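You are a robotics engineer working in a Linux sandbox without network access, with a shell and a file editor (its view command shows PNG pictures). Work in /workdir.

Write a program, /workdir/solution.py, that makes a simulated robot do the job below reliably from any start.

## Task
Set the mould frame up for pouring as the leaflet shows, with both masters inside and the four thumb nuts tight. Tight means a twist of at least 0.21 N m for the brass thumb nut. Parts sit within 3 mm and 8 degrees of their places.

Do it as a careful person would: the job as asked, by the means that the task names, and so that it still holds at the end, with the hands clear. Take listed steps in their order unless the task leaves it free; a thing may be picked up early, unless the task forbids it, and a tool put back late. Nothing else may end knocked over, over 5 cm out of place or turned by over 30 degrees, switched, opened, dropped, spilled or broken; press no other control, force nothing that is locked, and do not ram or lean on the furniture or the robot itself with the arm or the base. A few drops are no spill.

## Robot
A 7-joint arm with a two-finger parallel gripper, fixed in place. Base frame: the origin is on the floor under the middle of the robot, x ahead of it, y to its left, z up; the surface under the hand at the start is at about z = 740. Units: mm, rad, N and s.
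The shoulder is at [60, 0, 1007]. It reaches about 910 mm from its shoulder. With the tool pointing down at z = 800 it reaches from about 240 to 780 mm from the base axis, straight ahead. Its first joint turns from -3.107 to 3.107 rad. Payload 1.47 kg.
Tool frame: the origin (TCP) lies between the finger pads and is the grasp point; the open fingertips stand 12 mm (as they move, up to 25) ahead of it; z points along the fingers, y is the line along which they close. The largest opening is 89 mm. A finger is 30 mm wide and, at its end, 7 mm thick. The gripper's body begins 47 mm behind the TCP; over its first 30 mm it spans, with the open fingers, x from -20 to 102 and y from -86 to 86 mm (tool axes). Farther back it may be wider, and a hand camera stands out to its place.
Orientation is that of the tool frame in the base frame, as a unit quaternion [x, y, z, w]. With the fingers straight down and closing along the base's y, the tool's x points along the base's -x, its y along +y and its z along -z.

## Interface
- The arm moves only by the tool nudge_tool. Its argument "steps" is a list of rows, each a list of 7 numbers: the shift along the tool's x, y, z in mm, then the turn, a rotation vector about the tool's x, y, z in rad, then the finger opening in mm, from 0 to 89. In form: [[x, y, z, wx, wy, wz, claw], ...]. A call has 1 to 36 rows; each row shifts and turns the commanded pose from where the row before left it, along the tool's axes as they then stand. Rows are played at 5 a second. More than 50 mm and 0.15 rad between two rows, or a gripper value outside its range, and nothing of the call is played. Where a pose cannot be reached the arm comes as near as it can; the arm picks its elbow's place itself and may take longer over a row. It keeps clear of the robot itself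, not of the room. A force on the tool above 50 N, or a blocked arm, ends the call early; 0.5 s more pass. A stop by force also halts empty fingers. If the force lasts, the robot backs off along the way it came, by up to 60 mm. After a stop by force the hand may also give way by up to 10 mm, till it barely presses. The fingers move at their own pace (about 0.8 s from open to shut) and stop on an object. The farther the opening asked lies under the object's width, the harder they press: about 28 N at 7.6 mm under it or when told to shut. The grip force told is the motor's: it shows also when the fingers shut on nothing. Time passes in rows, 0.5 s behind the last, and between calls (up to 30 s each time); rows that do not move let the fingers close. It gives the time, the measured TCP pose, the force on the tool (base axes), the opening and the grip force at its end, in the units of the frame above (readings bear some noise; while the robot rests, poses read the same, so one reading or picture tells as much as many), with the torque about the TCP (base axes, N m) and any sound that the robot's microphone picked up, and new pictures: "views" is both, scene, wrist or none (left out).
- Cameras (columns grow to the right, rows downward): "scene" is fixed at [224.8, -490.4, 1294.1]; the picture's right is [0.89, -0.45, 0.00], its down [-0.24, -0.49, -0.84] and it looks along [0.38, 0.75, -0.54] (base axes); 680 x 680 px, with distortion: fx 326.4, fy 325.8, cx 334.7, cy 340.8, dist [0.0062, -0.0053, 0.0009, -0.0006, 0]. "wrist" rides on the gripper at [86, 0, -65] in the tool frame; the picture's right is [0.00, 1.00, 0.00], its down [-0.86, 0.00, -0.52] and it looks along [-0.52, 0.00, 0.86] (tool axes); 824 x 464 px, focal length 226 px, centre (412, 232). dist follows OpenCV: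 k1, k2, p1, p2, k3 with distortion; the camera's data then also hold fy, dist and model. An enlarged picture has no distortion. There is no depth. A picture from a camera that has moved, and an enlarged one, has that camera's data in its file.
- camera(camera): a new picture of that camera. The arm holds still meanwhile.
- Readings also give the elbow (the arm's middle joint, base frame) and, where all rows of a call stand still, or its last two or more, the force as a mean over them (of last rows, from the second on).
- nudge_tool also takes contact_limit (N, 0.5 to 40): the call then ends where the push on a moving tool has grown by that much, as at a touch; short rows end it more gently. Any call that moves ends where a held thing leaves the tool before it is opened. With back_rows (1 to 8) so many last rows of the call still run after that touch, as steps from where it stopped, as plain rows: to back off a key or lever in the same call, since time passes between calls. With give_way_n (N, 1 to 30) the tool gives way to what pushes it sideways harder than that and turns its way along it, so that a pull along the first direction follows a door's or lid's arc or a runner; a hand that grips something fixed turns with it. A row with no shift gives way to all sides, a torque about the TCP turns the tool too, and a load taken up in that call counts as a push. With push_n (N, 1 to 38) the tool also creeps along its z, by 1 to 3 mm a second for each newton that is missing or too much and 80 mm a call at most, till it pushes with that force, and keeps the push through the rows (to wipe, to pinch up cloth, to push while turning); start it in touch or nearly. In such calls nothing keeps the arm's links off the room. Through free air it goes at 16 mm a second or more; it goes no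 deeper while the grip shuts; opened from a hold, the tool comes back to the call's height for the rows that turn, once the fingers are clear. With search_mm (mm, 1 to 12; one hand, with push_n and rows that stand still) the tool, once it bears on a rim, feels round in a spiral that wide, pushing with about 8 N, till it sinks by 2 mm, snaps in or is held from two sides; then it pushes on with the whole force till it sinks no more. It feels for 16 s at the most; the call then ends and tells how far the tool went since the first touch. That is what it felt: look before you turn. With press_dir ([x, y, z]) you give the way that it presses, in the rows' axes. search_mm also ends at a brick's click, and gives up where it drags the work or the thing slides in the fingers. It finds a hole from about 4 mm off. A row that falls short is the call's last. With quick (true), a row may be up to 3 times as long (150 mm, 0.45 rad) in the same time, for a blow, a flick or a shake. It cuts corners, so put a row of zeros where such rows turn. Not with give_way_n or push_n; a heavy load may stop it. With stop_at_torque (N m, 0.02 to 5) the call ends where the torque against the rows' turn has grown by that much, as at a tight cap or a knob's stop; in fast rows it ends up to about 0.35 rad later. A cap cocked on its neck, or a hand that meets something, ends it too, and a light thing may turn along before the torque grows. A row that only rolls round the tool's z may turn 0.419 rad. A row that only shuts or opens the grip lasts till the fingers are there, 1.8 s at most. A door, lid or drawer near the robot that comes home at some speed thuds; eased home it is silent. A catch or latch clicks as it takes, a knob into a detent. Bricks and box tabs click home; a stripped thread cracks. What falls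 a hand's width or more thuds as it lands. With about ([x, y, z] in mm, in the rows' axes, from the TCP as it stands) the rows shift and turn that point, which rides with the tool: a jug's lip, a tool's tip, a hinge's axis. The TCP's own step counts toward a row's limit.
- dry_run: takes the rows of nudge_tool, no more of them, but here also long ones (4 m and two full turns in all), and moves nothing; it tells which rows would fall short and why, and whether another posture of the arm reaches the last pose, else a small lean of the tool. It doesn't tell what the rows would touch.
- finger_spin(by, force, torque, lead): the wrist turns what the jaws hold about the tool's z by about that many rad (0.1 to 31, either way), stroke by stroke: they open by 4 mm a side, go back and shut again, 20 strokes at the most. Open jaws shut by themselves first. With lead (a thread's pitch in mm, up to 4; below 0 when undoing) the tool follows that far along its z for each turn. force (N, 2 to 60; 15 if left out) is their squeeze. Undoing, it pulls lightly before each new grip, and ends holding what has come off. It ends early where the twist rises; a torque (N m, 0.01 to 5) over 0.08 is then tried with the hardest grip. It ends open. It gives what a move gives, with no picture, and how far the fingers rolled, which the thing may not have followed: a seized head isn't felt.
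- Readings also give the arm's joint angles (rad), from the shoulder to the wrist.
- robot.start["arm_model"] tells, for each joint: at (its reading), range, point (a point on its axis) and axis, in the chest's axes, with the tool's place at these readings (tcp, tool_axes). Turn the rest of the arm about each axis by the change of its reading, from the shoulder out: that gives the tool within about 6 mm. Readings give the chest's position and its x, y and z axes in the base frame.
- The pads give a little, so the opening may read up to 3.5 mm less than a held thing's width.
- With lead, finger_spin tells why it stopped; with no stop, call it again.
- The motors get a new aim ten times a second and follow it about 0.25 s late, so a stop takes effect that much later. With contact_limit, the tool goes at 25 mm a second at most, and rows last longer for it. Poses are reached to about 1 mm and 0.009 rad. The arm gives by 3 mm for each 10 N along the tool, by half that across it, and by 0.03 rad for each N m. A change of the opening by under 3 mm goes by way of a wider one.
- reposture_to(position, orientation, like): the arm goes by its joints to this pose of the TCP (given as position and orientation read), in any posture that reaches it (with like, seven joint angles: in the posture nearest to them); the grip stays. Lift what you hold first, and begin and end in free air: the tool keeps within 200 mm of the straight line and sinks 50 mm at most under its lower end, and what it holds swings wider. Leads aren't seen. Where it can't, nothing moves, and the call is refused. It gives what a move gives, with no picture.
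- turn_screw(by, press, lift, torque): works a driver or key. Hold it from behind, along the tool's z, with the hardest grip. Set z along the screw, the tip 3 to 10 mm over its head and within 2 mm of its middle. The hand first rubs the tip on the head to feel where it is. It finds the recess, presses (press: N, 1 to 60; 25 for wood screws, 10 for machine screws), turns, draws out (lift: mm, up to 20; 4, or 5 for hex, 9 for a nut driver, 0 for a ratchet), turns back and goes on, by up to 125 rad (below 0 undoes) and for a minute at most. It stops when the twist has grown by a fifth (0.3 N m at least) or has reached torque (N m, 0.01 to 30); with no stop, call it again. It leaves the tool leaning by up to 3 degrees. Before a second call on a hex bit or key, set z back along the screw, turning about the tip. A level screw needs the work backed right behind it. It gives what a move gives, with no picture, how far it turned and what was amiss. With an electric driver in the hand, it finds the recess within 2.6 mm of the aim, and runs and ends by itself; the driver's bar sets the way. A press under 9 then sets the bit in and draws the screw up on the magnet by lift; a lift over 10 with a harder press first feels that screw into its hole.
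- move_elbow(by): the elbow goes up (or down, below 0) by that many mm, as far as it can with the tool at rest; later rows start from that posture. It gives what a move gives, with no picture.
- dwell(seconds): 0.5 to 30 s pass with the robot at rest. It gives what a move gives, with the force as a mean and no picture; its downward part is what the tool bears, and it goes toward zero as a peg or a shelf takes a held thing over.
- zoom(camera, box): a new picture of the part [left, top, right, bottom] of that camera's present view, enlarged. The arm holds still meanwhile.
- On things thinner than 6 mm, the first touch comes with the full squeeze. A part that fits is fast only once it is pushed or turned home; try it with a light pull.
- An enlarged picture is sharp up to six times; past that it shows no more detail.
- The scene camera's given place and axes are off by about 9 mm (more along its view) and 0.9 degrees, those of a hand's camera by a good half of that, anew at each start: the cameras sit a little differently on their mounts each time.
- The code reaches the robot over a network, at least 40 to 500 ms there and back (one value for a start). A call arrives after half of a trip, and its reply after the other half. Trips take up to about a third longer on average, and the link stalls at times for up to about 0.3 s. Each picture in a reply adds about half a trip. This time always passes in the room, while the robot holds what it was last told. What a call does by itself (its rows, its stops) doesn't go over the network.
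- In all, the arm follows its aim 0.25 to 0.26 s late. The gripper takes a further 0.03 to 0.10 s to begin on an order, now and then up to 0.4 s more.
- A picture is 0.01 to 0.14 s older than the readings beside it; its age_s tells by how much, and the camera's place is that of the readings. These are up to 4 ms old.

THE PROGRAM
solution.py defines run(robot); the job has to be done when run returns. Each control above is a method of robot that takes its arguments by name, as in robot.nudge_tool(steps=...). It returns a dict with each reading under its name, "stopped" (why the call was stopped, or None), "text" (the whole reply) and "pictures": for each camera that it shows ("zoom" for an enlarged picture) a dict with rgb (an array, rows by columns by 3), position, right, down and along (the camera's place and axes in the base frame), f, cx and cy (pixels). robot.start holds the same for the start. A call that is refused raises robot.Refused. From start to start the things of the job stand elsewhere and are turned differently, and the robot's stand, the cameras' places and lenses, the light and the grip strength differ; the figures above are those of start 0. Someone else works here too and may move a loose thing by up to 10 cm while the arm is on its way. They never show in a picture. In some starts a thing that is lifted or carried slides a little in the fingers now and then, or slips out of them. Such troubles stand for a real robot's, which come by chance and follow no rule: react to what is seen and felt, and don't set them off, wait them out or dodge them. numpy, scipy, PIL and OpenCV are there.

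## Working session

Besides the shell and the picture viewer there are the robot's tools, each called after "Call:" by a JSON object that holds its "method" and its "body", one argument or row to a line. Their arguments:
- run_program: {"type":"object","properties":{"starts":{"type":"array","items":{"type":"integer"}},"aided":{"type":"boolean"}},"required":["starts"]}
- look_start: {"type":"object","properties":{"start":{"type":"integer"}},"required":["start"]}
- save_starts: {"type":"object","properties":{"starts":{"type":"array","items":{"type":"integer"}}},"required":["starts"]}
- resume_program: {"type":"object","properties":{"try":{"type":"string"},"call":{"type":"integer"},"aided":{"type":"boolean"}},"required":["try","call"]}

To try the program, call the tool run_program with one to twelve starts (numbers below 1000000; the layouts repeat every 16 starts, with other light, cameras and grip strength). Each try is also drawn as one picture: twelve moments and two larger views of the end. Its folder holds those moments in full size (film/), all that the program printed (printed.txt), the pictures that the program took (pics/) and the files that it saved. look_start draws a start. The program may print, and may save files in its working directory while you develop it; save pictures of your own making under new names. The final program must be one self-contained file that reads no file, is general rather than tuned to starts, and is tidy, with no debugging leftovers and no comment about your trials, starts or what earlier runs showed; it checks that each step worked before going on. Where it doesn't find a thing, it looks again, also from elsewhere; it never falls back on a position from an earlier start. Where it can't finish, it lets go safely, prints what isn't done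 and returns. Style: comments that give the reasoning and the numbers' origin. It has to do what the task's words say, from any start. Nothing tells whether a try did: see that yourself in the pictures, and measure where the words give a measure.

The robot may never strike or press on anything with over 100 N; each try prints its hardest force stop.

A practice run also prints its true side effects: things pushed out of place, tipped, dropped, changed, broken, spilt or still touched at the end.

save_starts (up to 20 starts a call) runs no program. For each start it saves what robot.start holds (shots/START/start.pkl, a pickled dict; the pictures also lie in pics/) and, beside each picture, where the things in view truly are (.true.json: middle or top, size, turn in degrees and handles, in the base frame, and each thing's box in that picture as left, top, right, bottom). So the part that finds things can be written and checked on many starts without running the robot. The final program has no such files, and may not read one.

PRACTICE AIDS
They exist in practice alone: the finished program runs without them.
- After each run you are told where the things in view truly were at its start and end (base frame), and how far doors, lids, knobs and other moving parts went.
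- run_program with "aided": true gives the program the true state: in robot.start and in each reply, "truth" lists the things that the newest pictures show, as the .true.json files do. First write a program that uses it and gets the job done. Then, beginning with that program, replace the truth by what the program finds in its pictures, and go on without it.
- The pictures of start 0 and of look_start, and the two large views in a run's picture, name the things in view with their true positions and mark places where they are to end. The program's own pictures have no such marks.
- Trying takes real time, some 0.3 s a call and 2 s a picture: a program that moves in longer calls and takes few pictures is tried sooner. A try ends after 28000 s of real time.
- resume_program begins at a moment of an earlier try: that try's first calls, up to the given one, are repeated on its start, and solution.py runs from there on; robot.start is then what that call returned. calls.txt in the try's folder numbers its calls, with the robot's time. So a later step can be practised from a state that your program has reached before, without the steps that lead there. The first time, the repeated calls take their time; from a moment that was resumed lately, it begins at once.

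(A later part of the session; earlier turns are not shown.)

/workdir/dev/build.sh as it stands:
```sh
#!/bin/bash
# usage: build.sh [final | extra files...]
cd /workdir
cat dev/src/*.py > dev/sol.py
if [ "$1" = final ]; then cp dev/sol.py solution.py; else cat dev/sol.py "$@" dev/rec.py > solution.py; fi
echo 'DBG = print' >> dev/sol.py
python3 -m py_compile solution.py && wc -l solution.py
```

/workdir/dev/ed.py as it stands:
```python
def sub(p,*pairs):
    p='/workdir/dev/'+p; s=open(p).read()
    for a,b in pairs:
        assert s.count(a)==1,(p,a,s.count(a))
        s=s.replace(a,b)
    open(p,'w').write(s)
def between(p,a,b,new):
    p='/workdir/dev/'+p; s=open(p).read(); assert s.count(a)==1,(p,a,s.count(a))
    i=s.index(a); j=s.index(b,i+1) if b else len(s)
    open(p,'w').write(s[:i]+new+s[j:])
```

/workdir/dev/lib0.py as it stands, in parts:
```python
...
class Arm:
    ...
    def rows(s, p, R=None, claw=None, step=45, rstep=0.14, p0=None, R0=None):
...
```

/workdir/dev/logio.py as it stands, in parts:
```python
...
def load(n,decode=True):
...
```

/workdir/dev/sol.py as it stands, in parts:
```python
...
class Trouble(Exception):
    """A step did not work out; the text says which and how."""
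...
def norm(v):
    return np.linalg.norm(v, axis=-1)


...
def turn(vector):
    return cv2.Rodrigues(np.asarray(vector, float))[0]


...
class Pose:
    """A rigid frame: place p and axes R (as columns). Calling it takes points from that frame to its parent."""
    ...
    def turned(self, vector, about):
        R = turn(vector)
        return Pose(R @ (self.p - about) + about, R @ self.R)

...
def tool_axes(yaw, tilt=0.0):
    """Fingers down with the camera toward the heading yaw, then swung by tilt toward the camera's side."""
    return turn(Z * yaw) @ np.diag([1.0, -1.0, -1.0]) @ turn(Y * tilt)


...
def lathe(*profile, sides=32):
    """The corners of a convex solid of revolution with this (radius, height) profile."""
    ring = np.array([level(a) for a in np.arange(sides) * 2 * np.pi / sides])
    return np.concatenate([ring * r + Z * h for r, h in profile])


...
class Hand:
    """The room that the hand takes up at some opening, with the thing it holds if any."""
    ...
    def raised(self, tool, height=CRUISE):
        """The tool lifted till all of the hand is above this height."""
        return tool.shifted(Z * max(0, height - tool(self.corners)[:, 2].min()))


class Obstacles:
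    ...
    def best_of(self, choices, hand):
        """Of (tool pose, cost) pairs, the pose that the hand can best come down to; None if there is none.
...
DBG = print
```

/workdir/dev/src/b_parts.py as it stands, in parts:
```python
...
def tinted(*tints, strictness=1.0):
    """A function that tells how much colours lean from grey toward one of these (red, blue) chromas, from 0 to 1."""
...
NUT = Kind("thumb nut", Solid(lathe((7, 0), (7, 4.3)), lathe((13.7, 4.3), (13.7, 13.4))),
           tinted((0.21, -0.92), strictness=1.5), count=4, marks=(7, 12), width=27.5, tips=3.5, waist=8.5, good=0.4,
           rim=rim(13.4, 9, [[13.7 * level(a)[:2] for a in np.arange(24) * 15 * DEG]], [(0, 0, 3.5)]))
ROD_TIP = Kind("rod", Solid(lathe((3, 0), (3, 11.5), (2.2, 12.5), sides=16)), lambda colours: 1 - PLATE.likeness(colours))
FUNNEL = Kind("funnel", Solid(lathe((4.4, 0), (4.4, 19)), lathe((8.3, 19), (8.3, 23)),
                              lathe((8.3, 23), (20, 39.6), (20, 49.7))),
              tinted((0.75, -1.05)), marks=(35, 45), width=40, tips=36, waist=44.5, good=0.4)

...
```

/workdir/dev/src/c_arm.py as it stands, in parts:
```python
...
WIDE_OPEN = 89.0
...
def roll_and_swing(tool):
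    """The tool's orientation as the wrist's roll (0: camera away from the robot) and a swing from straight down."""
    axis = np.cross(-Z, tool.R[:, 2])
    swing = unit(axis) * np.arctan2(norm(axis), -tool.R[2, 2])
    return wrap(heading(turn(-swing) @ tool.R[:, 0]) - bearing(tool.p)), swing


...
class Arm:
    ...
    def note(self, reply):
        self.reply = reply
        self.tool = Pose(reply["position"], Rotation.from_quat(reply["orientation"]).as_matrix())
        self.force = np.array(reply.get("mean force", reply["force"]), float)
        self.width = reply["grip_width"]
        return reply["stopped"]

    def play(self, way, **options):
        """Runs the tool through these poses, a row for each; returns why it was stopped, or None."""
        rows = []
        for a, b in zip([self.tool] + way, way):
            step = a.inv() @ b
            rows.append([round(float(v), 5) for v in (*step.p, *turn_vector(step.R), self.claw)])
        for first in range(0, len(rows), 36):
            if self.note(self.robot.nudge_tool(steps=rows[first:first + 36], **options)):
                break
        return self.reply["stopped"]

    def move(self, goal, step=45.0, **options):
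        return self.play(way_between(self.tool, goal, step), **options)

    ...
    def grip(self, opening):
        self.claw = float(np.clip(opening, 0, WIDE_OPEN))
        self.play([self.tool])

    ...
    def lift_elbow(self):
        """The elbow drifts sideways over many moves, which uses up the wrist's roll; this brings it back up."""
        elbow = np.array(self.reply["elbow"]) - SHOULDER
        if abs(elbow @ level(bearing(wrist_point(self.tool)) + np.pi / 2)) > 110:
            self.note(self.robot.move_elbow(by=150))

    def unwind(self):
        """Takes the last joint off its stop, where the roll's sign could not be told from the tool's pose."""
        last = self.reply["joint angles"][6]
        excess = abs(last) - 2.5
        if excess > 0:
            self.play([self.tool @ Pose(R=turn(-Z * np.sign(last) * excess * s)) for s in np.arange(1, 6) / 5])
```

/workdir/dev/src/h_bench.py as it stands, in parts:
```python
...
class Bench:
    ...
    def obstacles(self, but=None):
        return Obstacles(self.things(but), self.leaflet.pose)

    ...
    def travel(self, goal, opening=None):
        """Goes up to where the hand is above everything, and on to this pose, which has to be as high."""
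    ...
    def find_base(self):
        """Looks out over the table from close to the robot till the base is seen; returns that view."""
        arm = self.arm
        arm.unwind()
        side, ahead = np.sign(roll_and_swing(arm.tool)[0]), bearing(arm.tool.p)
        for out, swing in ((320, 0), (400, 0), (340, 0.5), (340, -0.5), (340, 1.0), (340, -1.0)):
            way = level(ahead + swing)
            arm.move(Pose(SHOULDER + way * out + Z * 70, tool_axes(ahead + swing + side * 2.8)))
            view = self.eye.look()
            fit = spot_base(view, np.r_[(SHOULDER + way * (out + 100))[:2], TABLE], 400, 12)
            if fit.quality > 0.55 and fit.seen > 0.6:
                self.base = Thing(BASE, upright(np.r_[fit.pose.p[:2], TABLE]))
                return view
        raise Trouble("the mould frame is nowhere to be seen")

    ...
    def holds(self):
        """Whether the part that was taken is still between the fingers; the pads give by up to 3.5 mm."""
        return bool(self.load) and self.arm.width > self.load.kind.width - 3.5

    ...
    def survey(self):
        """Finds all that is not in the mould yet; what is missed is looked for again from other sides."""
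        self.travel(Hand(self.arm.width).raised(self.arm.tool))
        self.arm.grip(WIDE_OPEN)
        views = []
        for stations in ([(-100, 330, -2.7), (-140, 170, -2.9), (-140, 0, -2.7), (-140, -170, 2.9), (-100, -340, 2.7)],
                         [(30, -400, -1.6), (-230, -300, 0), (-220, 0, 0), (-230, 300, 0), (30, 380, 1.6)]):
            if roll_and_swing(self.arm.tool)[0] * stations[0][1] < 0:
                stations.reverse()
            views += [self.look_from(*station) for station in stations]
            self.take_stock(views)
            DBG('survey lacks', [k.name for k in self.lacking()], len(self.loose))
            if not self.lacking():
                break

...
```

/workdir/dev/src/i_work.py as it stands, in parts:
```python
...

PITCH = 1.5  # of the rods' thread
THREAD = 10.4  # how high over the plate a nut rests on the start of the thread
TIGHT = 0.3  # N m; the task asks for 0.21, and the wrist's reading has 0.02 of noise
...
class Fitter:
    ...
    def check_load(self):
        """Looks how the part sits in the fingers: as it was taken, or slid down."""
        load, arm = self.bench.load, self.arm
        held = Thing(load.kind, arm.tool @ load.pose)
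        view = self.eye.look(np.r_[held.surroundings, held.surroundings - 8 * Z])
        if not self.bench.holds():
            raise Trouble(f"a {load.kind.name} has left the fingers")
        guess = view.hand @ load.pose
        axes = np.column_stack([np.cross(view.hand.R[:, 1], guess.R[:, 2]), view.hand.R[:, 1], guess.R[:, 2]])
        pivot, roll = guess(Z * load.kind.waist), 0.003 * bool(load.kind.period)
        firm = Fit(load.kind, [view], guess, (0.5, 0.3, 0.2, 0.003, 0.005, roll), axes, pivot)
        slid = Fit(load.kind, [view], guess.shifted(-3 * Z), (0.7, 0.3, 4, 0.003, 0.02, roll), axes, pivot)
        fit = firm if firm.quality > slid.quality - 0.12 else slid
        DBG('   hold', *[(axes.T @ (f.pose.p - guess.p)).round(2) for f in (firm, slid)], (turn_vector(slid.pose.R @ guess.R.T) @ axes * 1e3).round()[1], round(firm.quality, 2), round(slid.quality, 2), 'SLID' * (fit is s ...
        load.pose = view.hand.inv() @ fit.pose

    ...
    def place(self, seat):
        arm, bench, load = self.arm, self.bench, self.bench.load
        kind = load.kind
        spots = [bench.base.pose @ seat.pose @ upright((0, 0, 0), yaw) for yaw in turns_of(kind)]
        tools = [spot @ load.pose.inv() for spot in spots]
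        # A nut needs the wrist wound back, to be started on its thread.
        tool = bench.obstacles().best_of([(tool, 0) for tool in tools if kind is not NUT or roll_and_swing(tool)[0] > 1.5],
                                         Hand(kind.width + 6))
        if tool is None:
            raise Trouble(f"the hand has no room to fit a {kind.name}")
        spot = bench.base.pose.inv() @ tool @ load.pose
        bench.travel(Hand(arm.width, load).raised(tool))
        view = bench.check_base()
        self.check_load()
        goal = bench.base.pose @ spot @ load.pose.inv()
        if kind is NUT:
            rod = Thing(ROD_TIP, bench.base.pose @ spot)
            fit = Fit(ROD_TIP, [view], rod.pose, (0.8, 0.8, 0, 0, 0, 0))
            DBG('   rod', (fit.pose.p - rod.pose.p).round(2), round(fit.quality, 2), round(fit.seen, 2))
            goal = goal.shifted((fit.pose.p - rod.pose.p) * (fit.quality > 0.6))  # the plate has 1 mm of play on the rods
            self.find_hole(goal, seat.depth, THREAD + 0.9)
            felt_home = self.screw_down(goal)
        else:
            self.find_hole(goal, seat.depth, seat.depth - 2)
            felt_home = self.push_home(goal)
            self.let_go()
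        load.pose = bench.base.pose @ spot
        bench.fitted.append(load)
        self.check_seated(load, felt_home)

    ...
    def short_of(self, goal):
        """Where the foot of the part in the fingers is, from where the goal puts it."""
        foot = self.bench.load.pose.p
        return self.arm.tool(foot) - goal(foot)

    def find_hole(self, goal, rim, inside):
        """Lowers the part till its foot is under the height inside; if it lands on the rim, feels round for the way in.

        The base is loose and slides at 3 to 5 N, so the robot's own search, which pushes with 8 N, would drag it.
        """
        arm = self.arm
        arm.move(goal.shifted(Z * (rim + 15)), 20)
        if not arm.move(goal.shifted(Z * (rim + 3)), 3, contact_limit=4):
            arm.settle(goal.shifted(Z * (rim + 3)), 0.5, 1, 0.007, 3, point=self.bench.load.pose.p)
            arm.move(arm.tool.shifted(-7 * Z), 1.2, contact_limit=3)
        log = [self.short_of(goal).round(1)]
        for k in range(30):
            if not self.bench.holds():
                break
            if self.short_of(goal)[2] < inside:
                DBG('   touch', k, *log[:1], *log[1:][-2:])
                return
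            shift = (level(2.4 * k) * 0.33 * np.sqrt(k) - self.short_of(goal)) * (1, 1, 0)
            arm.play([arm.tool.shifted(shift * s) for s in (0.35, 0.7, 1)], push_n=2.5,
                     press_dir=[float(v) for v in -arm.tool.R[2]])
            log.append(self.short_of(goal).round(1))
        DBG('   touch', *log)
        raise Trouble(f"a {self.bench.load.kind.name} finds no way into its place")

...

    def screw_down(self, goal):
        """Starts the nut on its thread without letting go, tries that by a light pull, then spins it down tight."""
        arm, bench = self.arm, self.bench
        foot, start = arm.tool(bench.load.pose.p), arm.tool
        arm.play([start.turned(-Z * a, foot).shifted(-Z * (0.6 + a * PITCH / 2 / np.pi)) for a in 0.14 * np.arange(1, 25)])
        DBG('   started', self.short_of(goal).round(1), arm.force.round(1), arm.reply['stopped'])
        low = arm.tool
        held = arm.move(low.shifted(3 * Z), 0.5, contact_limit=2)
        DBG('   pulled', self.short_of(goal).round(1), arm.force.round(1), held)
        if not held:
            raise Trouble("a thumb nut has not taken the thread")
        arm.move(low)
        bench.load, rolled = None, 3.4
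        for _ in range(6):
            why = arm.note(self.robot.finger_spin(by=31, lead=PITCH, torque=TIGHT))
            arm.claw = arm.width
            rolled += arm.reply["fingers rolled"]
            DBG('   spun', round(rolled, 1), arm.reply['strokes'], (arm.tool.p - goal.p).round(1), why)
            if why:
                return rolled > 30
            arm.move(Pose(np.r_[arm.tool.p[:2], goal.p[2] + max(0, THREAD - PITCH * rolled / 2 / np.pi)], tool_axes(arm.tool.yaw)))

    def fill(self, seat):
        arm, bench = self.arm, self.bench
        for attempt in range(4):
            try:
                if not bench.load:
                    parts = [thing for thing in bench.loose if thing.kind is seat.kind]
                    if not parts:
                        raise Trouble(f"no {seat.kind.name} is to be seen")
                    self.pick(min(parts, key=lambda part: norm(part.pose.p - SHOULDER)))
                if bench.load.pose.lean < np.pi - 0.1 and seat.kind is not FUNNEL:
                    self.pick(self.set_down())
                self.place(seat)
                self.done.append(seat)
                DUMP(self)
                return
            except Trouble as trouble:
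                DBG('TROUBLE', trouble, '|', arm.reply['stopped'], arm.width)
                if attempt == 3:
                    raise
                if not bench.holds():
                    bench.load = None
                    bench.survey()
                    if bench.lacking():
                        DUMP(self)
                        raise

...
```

```bash
cd /workdir
cd dev; python3 - <<'EOF'
from ed import *
sub('src/b_parts.py',('''lathe((4.4, 0), (4.4, 19))''','''lathe((5, 0), (5, 19))'''),
('''              tinted((0.75, -1.05)), marks=(35, 45), width=40, tips=36, waist=44.5, good=0.4)''',
'''              tinted((0.75, -1.05), (0.42, -0.4)), mark_likeness=tinted((0.75, -1.05)), marks=(35, 45),
              width=39.5, tips=36, waist=44.5, good=0.35)'''))
sub('src/c_arm.py',('''            if self.note(self.robot.nudge_tool(steps=rows[first:first + 36], **options)):
                break
        return self.reply["stopped"]
''','''            if self.note(self.robot.nudge_tool(steps=rows[first:first + 36], **options)):
                return self.reply["stopped"]
            if "push_n" not in options and norm(self.tool.p - way[:first + 36][-1].p) > 9:
                raise Trouble("the arm fell short of a pose")
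        return None
'''),
('''np.pi / 2)) > 110:''','''np.pi / 2)) > 75:'''))
between('src/c_arm.py','    def unwind(',None,'''    def unwind(self, low, high):
        """Rolls the tool till the last joint is between these angles."""
        last = self.reply["joint angles"][6]
        roll = np.clip(last, low, high) - last
        self.play([self.tool @ Pose(R=turn(Z * a)) for a in np.linspace(0, roll, int(np.ceil(abs(roll) / 0.14)) + 1)[1:]])


''')
sub('src/h_bench.py',('''        arm.unwind()
''','''        arm.unwind(-2.5, 2.5)  # near its stops, the roll's sign can't be told from the tool's pose
'''),('''        self.travel(Hand(self.arm.width).raised(self.arm.tool))
        self.arm.grip(WIDE_OPEN)
''','''        self.arm.grip(max(self.arm.claw, self.arm.width) + 4)
        self.travel(Hand(self.arm.width).raised(self.arm.tool))
        self.arm.grip(WIDE_OPEN)
'''))
sub('src/i_work.py',('PITCH = 1.5  # of the rods\' thread','PITCH = 1.0  # the rods are M6'),('THREAD = 10.4','THREAD = 6.0'),
('''        fit = firm if firm.quality > slid.quality - 0.12 else slid
''','''        fit = slid if slid.quality > firm.quality + 0.06 and abs(slid.pose.p[2] - guess.p[2]) > 1.4 else firm
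'''),
('''        # A nut needs the wrist wound back, to be started on its thread.
        tool = bench.obstacles().best_of([(tool, 0) for tool in tools if kind is not NUT or roll_and_swing(tool)[0] > 1.5],
''','''        # A nut needs the wrist far from its stops, to be spun.
        tool = bench.obstacles().best_of([(tool, 0) for tool in tools if kind is not NUT or 0.5 < roll_and_swing(tool)[0] < 1.4],
'''),
('''            self.find_hole(goal, seat.depth, THREAD + 0.9)
            felt_home = self.screw_down(goal)
        else:
            self.find_hole(goal, seat.depth, seat.depth - 2)
''','''            self.find_hole(goal, seat.depth)
            felt_home = self.screw_down(goal)
        else:
            self.find_hole(goal, seat.depth)
'''),('def find_hole(self, goal, rim, inside):','def find_hole(self, goal, rim):'),('[2] < inside:','[2] < rim - 1.7:'))
between('src/i_work.py','    def screw_down(','    def fill(','''    def screw_down(self, goal):
        """Works the nut down the rod's plain tip on to the thread, then spins it tight; tells if that went as it should."""
        arm, bench = self.arm, self.bench
        for _ in range(4):
            foot, start = arm.tool(bench.load.pose.p), arm.tool
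            arm.play([start.turned(-Z * 0.12 * a, foot) for a in (1, 2, 3, 4, 5, 4, 3, 2, 1, 0)], push_n=2)
            DBG('   started', self.short_of(goal).round(1), arm.force.round(1), arm.reply['stopped'])
            if self.short_of(goal)[2] < THREAD + 1.2 and arm.force[2] > 0.8 or self.short_of(goal)[2] < THREAD - 2.5:
                break
        if not bench.holds() or abs(self.short_of(goal)[2] - THREAD - 0.75) > 3.25:
            raise Trouble("a thumb nut has not gone on its rod")
        bench.load, rolled = None, 0
        for _ in range(5):
            why = arm.note(self.robot.finger_spin(by=31, lead=PITCH, torque=TIGHT))
            arm.claw = arm.width
            rolled += arm.reply["fingers rolled"]
            DBG('   spun', round(rolled, 1), arm.reply['strokes'], (arm.tool.p - goal.p).round(1), np.round(arm.reply['joint angles'], 1), why)
            if why:
                return rolled > 30 and "torque asked" in why
            height = goal.p[2] + max(0, THREAD - PITCH * rolled / 2 / np.pi)
            arm.move(Pose(np.r_[arm.tool.p[:2], height], tool_axes(arm.tool.yaw)))
            arm.unwind(-1, -0.7)
            arm.lift_elbow()
        return False

''')
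EOF
cd ..; dev/build.sh
```

```text
1528 solution.py
```

Call:
{"method": "run_program", "body": {
  "starts": [12,13,14,15]
}}

```text
start 12: the program ran to its end; ended at 963 s after 651 calls; force stops 0; side effects: frame nut is still touched; picture: runs/019_start12/film.png
truly, at the start (base frame, mm): mould frame base middle [396.0, 378.0, 788.0], turned -136.0 degrees; toadstool master middle [311.0, 269.0, 762.0], turned 160.0 degrees; acorn master middle [359.0, 230.0, 762.0], turned -46.0 degrees; blue register key middle [506.0, 46.0, 751.0], turned 152.0 degrees; blue register key middle [470.0, 106.0, 751.0], turned -36.0 degrees; blue register key middle [634.0, 133.0, 751.0], turned 30.0 degrees; blue register key middle [428.0, 133.0, 751.0], turned -57.0 degrees; slotted corner post middle [246.0, 346.0, 770.0], turned 47.0 degrees; slotted corner post middle [236.0, 280.0, 770.0], turned -124.0 degrees; slotted corner post middle [137.0, 425.0, 770.0], turned -101.0 degrees; slotted corner post middle [397.0, 188.0, 770.0], turned 9.0 degrees; short acrylic wall middle [483.0, 189.0, 778.0], turned -33.0 degrees; short acrylic wall middle [503.0, 220.0, 778.0], turned -33.0 degrees; long acrylic wall middle [523.0, 251.0, 778.0], turned -33.0 degrees; long acrylic wall middle [544.0, 282.0, 778.0], turned -33.0 degrees; teal top plate middle [242.0, 532.0, 758.0], turned -69.0 degrees
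truly, at the end (base frame, mm): mould frame base middle [396.0, 379.0, 788.0], turned -136.0 degrees; toadstool master middle [411.0, 394.0, 779.0], turned 164.0 degrees; acorn master middle [378.0, 362.0, 779.0], turned -32.0 degrees; blue register key middle [389.0, 329.0, 768.0], turned 103.0 degrees; slotted corner post middle [314.0, 369.0, 787.0], turned 43.0 degrees; slotted corner post middle [407.0, 460.0, 787.0], turned -46.0 degrees; slotted corner post middle [385.0, 297.0, 787.0], turned -137.0 degrees; slotted corner post middle [478.0, 389.0, 787.0], turned 135.0 degrees; short acrylic wall middle [442.0, 425.0, 787.0], turned 134.0 degrees; short acrylic wall middle [349.0, 333.0, 787.0], turned 135.0 degrees; long acrylic wall middle [360.0, 414.0, 787.0], turned 45.0 degrees; long acrylic wall middle [432.0, 342.0, 787.0], turned 44.0 degrees; teal top plate middle [396.0, 380.0, 823.0], turned 45.0 degrees; brass thumb nut middle [407.0, 462.0, 847.0], turned 153.0 degrees; brass thumb nut middle [710.0, 307.0, 747.0], turned 157.0 degrees; brass thumb nut middle [407.0, 460.0, 833.0], turned 60.0 degrees
find_hole
    raise Trouble(f"a {self.bench.load.kind.name} finds no way into its place")
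<run_path>.Trouble: a thumb nut finds no way into its place

start 13: the program ran to its end; ended at 1787 s after 719 calls; force stops 0; side effects: none; picture: runs/019_start13/film.png
truly, at the start (base frame, mm): mould frame base middle [438.0, -82.0, 788.0], turned -90.0 degrees; toadstool master middle [343.0, 155.0, 762.0], turned 66.0 degrees; acorn master middle [334.0, 72.0, 762.0], turned -161.0 degrees; blue register key middle [326.0, -72.0, 751.0], turned 168.0 degrees; blue register key middle [298.0, -6.0, 751.0], turned 18.0 degrees; blue register key middle [333.0, -111.0, 751.0], turned -73.0 degrees; blue register key middle [660.0, -381.0, 751.0], turned -48.0 degrees; slotted corner post middle [385.0, 265.0, 770.0], turned -86.0 degrees; slotted corner post middle [335.0, 24.0, 770.0], turned -179.0 degrees; slotted corner post middle [339.0, 209.0, 770.0], turned 108.0 degrees; slotted corner post middle [336.0, -161.0, 770.0], turned 169.0 degrees; short acrylic wall middle [400.0, -318.0, 778.0], turned -75.0 degrees; short acrylic wall middle [436.0, -308.0, 778.0], turned -75.0 degrees; long acrylic wall middle [471.0, -299.0, 778.0], turned -75.0 degrees; long acrylic wall middle [507.0, -290.0, 778.0], turned -75.0 degrees; teal top plate middle [458.0, 149.0, 758.0], turned -90.0 degrees
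truly, at the end (base frame, mm): mould frame base middle [437.0, -80.0, 788.0], turned -89.0 degrees; toadstool master middle [437.0, -59.0, 779.0], turned -94.0 degrees; acorn master middle [438.0, -104.0, 779.0], turned 109.0 degrees; blue register key middle [467.0, -40.0, 768.0], turned -93.0 degrees; blue register key middle [407.0, -40.0, 768.0], turned -21.0 degrees; blue register key middle [408.0, -120.0, 768.0], turned 37.0 degrees; blue register key middle [467.0, -121.0, 768.0], turned -60.0 degrees; slotted corner post middle [488.0, -145.0, 787.0], turned 91.0 degrees; slotted corner post middle [387.0, -15.0, 787.0], turned -180.0 degrees; slotted corner post middle [388.0, -146.0, 787.0], turned 88.0 degrees; slotted corner post middle [486.0, -15.0, 787.0], turned -91.0 degrees; short acrylic wall middle [437.0, -15.0, 787.0], turned 1.0 degrees; short acrylic wall middle [438.0, -145.0, 787.0], turned 1.0 degrees; long acrylic wall middle [388.0, -80.0, 787.0], turned -89.0 degrees; long acrylic wall middle [487.0, -79.0, 787.0], turned -89.0 degrees; teal top plate middle [438.0, -81.0, 821.0], turned -89.0 degrees

start 14: the program ran to its end; ended at 265 s after 237 calls; force stops 0; side effects: none; picture: runs/019_start14/film.png
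truly, at the start (base frame, mm): mould frame base middle [479.0, 371.0, 788.0], turned -50.0 degrees; toadstool master middle [393.0, 282.0, 762.0], turned -177.0 degrees; acorn master middle [556.0, 97.0, 762.0], turned -68.0 degrees; blue register key middle [325.0, 380.0, 751.0], turned -141.0 degrees; blue register key middle [767.0, 123.0, 751.0], turned -33.0 degrees; blue register key middle [340.0, 300.0, 751.0], turned -169.0 degrees; blue register key middle [869.0, 311.0, 751.0], turned 169.0 degrees; slotted corner post middle [265.0, 354.0, 770.0], turned -92.0 degrees; slotted corner post middle [198.0, 478.0, 770.0], turned -95.0 degrees; slotted corner post middle [125.0, 502.0, 770.0], turned -66.0 degrees; slotted corner post middle [455.0, 235.0, 770.0], turned -113.0 degrees; short acrylic wall middle [559.0, 211.0, 778.0], turned -51.0 degrees; short acrylic wall middle [588.0, 235.0, 778.0], turned -51.0 degrees; long acrylic wall middle [617.0, 258.0, 778.0], turned -51.0 degrees; long acrylic wall middle [646.0, 281.0, 778.0], turned -51.0 degrees; teal top plate middle [324.0, 515.0, 758.0], turned -40.0 degrees
truly, at the end (base frame, mm): mould frame base middle [479.0, 371.0, 788.0], turned -50.0 degrees; toadstool master middle [393.0, 282.0, 762.0], turned -177.0 degrees; acorn master middle [556.0, 97.0, 762.0], turned -68.0 degrees; blue register key middle [481.0, 321.0, 768.0], turned 32.0 degrees; blue register key middle [431.0, 382.0, 768.0], turned -130.0 degrees; blue register key middle [869.0, 311.0, 751.0], turned 169.0 degrees; slotted corner post middle [265.0, 354.0, 770.0], turned -92.0 degrees; slotted corner post middle [198.0, 478.0, 770.0], turned -95.0 degrees; slotted corner post middle [125.0, 502.0, 770.0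], turned -66.0 degrees; slotted corner post middle [455.0, 235.0, 770.0], turned -113.0 degrees; short acrylic wall middle [559.0, 211.0, 778.0], turned -51.0 degrees; short acrylic wall middle [588.0, 235.0, 778.0], turned -51.0 degrees; long acrylic wall middle [617.0, 258.0, 778.0], turned -51.0 degrees; long acrylic wall middle [646.0, 281.0, 778.0], turned -51.0 degrees; teal top plate middle [324.0, 515.0, 758.0], turned -40.0 degrees; orange pouring cone middle [425.0, 740.0, 765.0], turned 163.0 degrees
File "solution.py", line 1264, in pick
    raise Trouble(f"the hand can't get at a {kind.name}")
<run_path>.Trouble: the hand can't get at a blue key

start 15: the program ran to its end; ended at 117 s after 76 calls; force stops 0; side effects: frame key is still touched; picture: runs/019_start15/film.png
truly, at the start (base frame, mm): mould frame base middle [479.0, 27.0, 788.0], turned -83.0 degrees; toadstool master middle [349.0, 59.0, 762.0], turned 82.0 degrees; acorn master middle [334.0, 263.0, 762.0], turned 47.0 degrees; blue register key middle [635.0, -223.0, 751.0], turned -60.0 degrees; blue register key middle [510.0, -363.0, 751.0], turned -48.0 degrees; blue register key middle [680.0, -223.0, 751.0], turned -135.0 degrees; blue register key middle [404.0, -311.0, 751.0], turned 14.0 degrees; slotted corner post middle [399.0, 347.0, 770.0], turned -108.0 degrees; slotted corner post middle [332.0, 180.0, 770.0], turned -68.0 degrees; slotted corner post middle [521.0, 341.0, 770.0], turned 169.0 degrees; slotted corner post middle [377.0, 154.0, 770.0], turned 65.0 degrees; short acrylic wall middle [440.0, -191.0, 778.0], turned -110.0 degrees; short acrylic wall middle [474.0, -204.0, 778.0], turned -110.0 degrees; long acrylic wall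 middle [509.0, -217.0, 778.0], turned -110.0 degrees; long acrylic wall middle [544.0, -230.0, 778.0], turned -110.0 degrees; teal top plate middle [517.0, 224.0, 758.0], turned -94.0 degrees
truly, at the end (base frame, mm): mould frame base middle [479.0, 27.0, 788.0], turned -83.0 degrees; toadstool master middle [349.0, 59.0, 762.0], turned 82.0 degrees; blue register key middle [635.0, -223.0, 751.0], turned -60.0 degrees; blue register key middle [510.0, -363.0, 751.0], turned -48.0 degrees; blue register key middle [680.0, -223.0, 751.0], turned -135.0 degrees; blue register key middle [405.0, -311.0, 771.0], turned 14.0 degrees; slotted corner post middle [521.0, 341.0, 770.0], turned 169.0 degrees; short acrylic wall middle [440.0, -191.0, 778.0], turned -110.0 degrees; short acrylic wall middle [474.0, -204.0, 778.0], turned -110.0 degrees; long acrylic wall middle [509.0, -217.0, 778.0], turned -110.0 degrees; long acrylic wall middle [544.0, -230.0, 778.0], turned -110.0 degrees; teal top plate middle [517.0, 224.0, 758.0], turned -94.0 degrees; brass thumb nut middle [351.0, -175.0, 747.0], turned -138.0 degrees; brass thumb nut middle [586.0, -382.0, 747.0], turned -8.0 degrees; brass thumb nut middle [432.0, -362.0, 747.0], turned 82.0 degrees; brass thumb nut middle [595.0, -328.0, 747.0], turned 39.0 degrees
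n.py", line 1341, in place
    raise Trouble(f"the hand has no room to fit a {kind.name}")
<run_path>.Trouble: the hand has no room to fit a blue key
```

```bash
cd /workdir && ls dev dev/src runs | head -120 && wc -l dev/src/*.py
```

```text
dev:
ba.py
build.sh
cal8.pkl
ed.py
fitio.py
geo1.py
lib0.py
logio.py
mont.py
o_cal.py
o_col.py
o_err.py
o_flat.py
o_leaf.py
o_log.py
o_ov.py
o_pic.py
o_prof.py
o_sur.py
o_tmp.py
o_top.py
rec.py
sol.py
src
t_data.py
t_job.py
t_nut.py
t_prof.py
t_start.py
t_state.py
t_sur.py
tr.sh

dev/src:
a_head.py
b_parts.py
c_arm.py
d_view.py
e_fit.py
f_find.py
g_plan.py
h_bench.py
i_work.py

runs:
002_start0
003_start0
004_start0
005_start0
005_start2
006_start0
007_start0
008_start1
008_start12
008_start14
008_start15
008_start4
008_start7
009_start1
010_start0
010_start5
011_start4
012_start4
013_start4
014_start4
015_start4
016_start0
016_start1
016_start2
017_start3
017_start5
017_start6
017_start7
018_start10
018_start11
018_start8
018_start9
019_start12
019_start13
019_start14
019_start15
  145 dev/src/a_head.py
  193 dev/src/b_parts.py
  115 dev/src/c_arm.py
   98 dev/src/d_view.py
  172 dev/src/e_fit.py
  188 dev/src/f_find.py
  108 dev/src/g_plan.py
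  194 dev/src/h_bench.py
  270 dev/src/i_work.py
 1483 total
```

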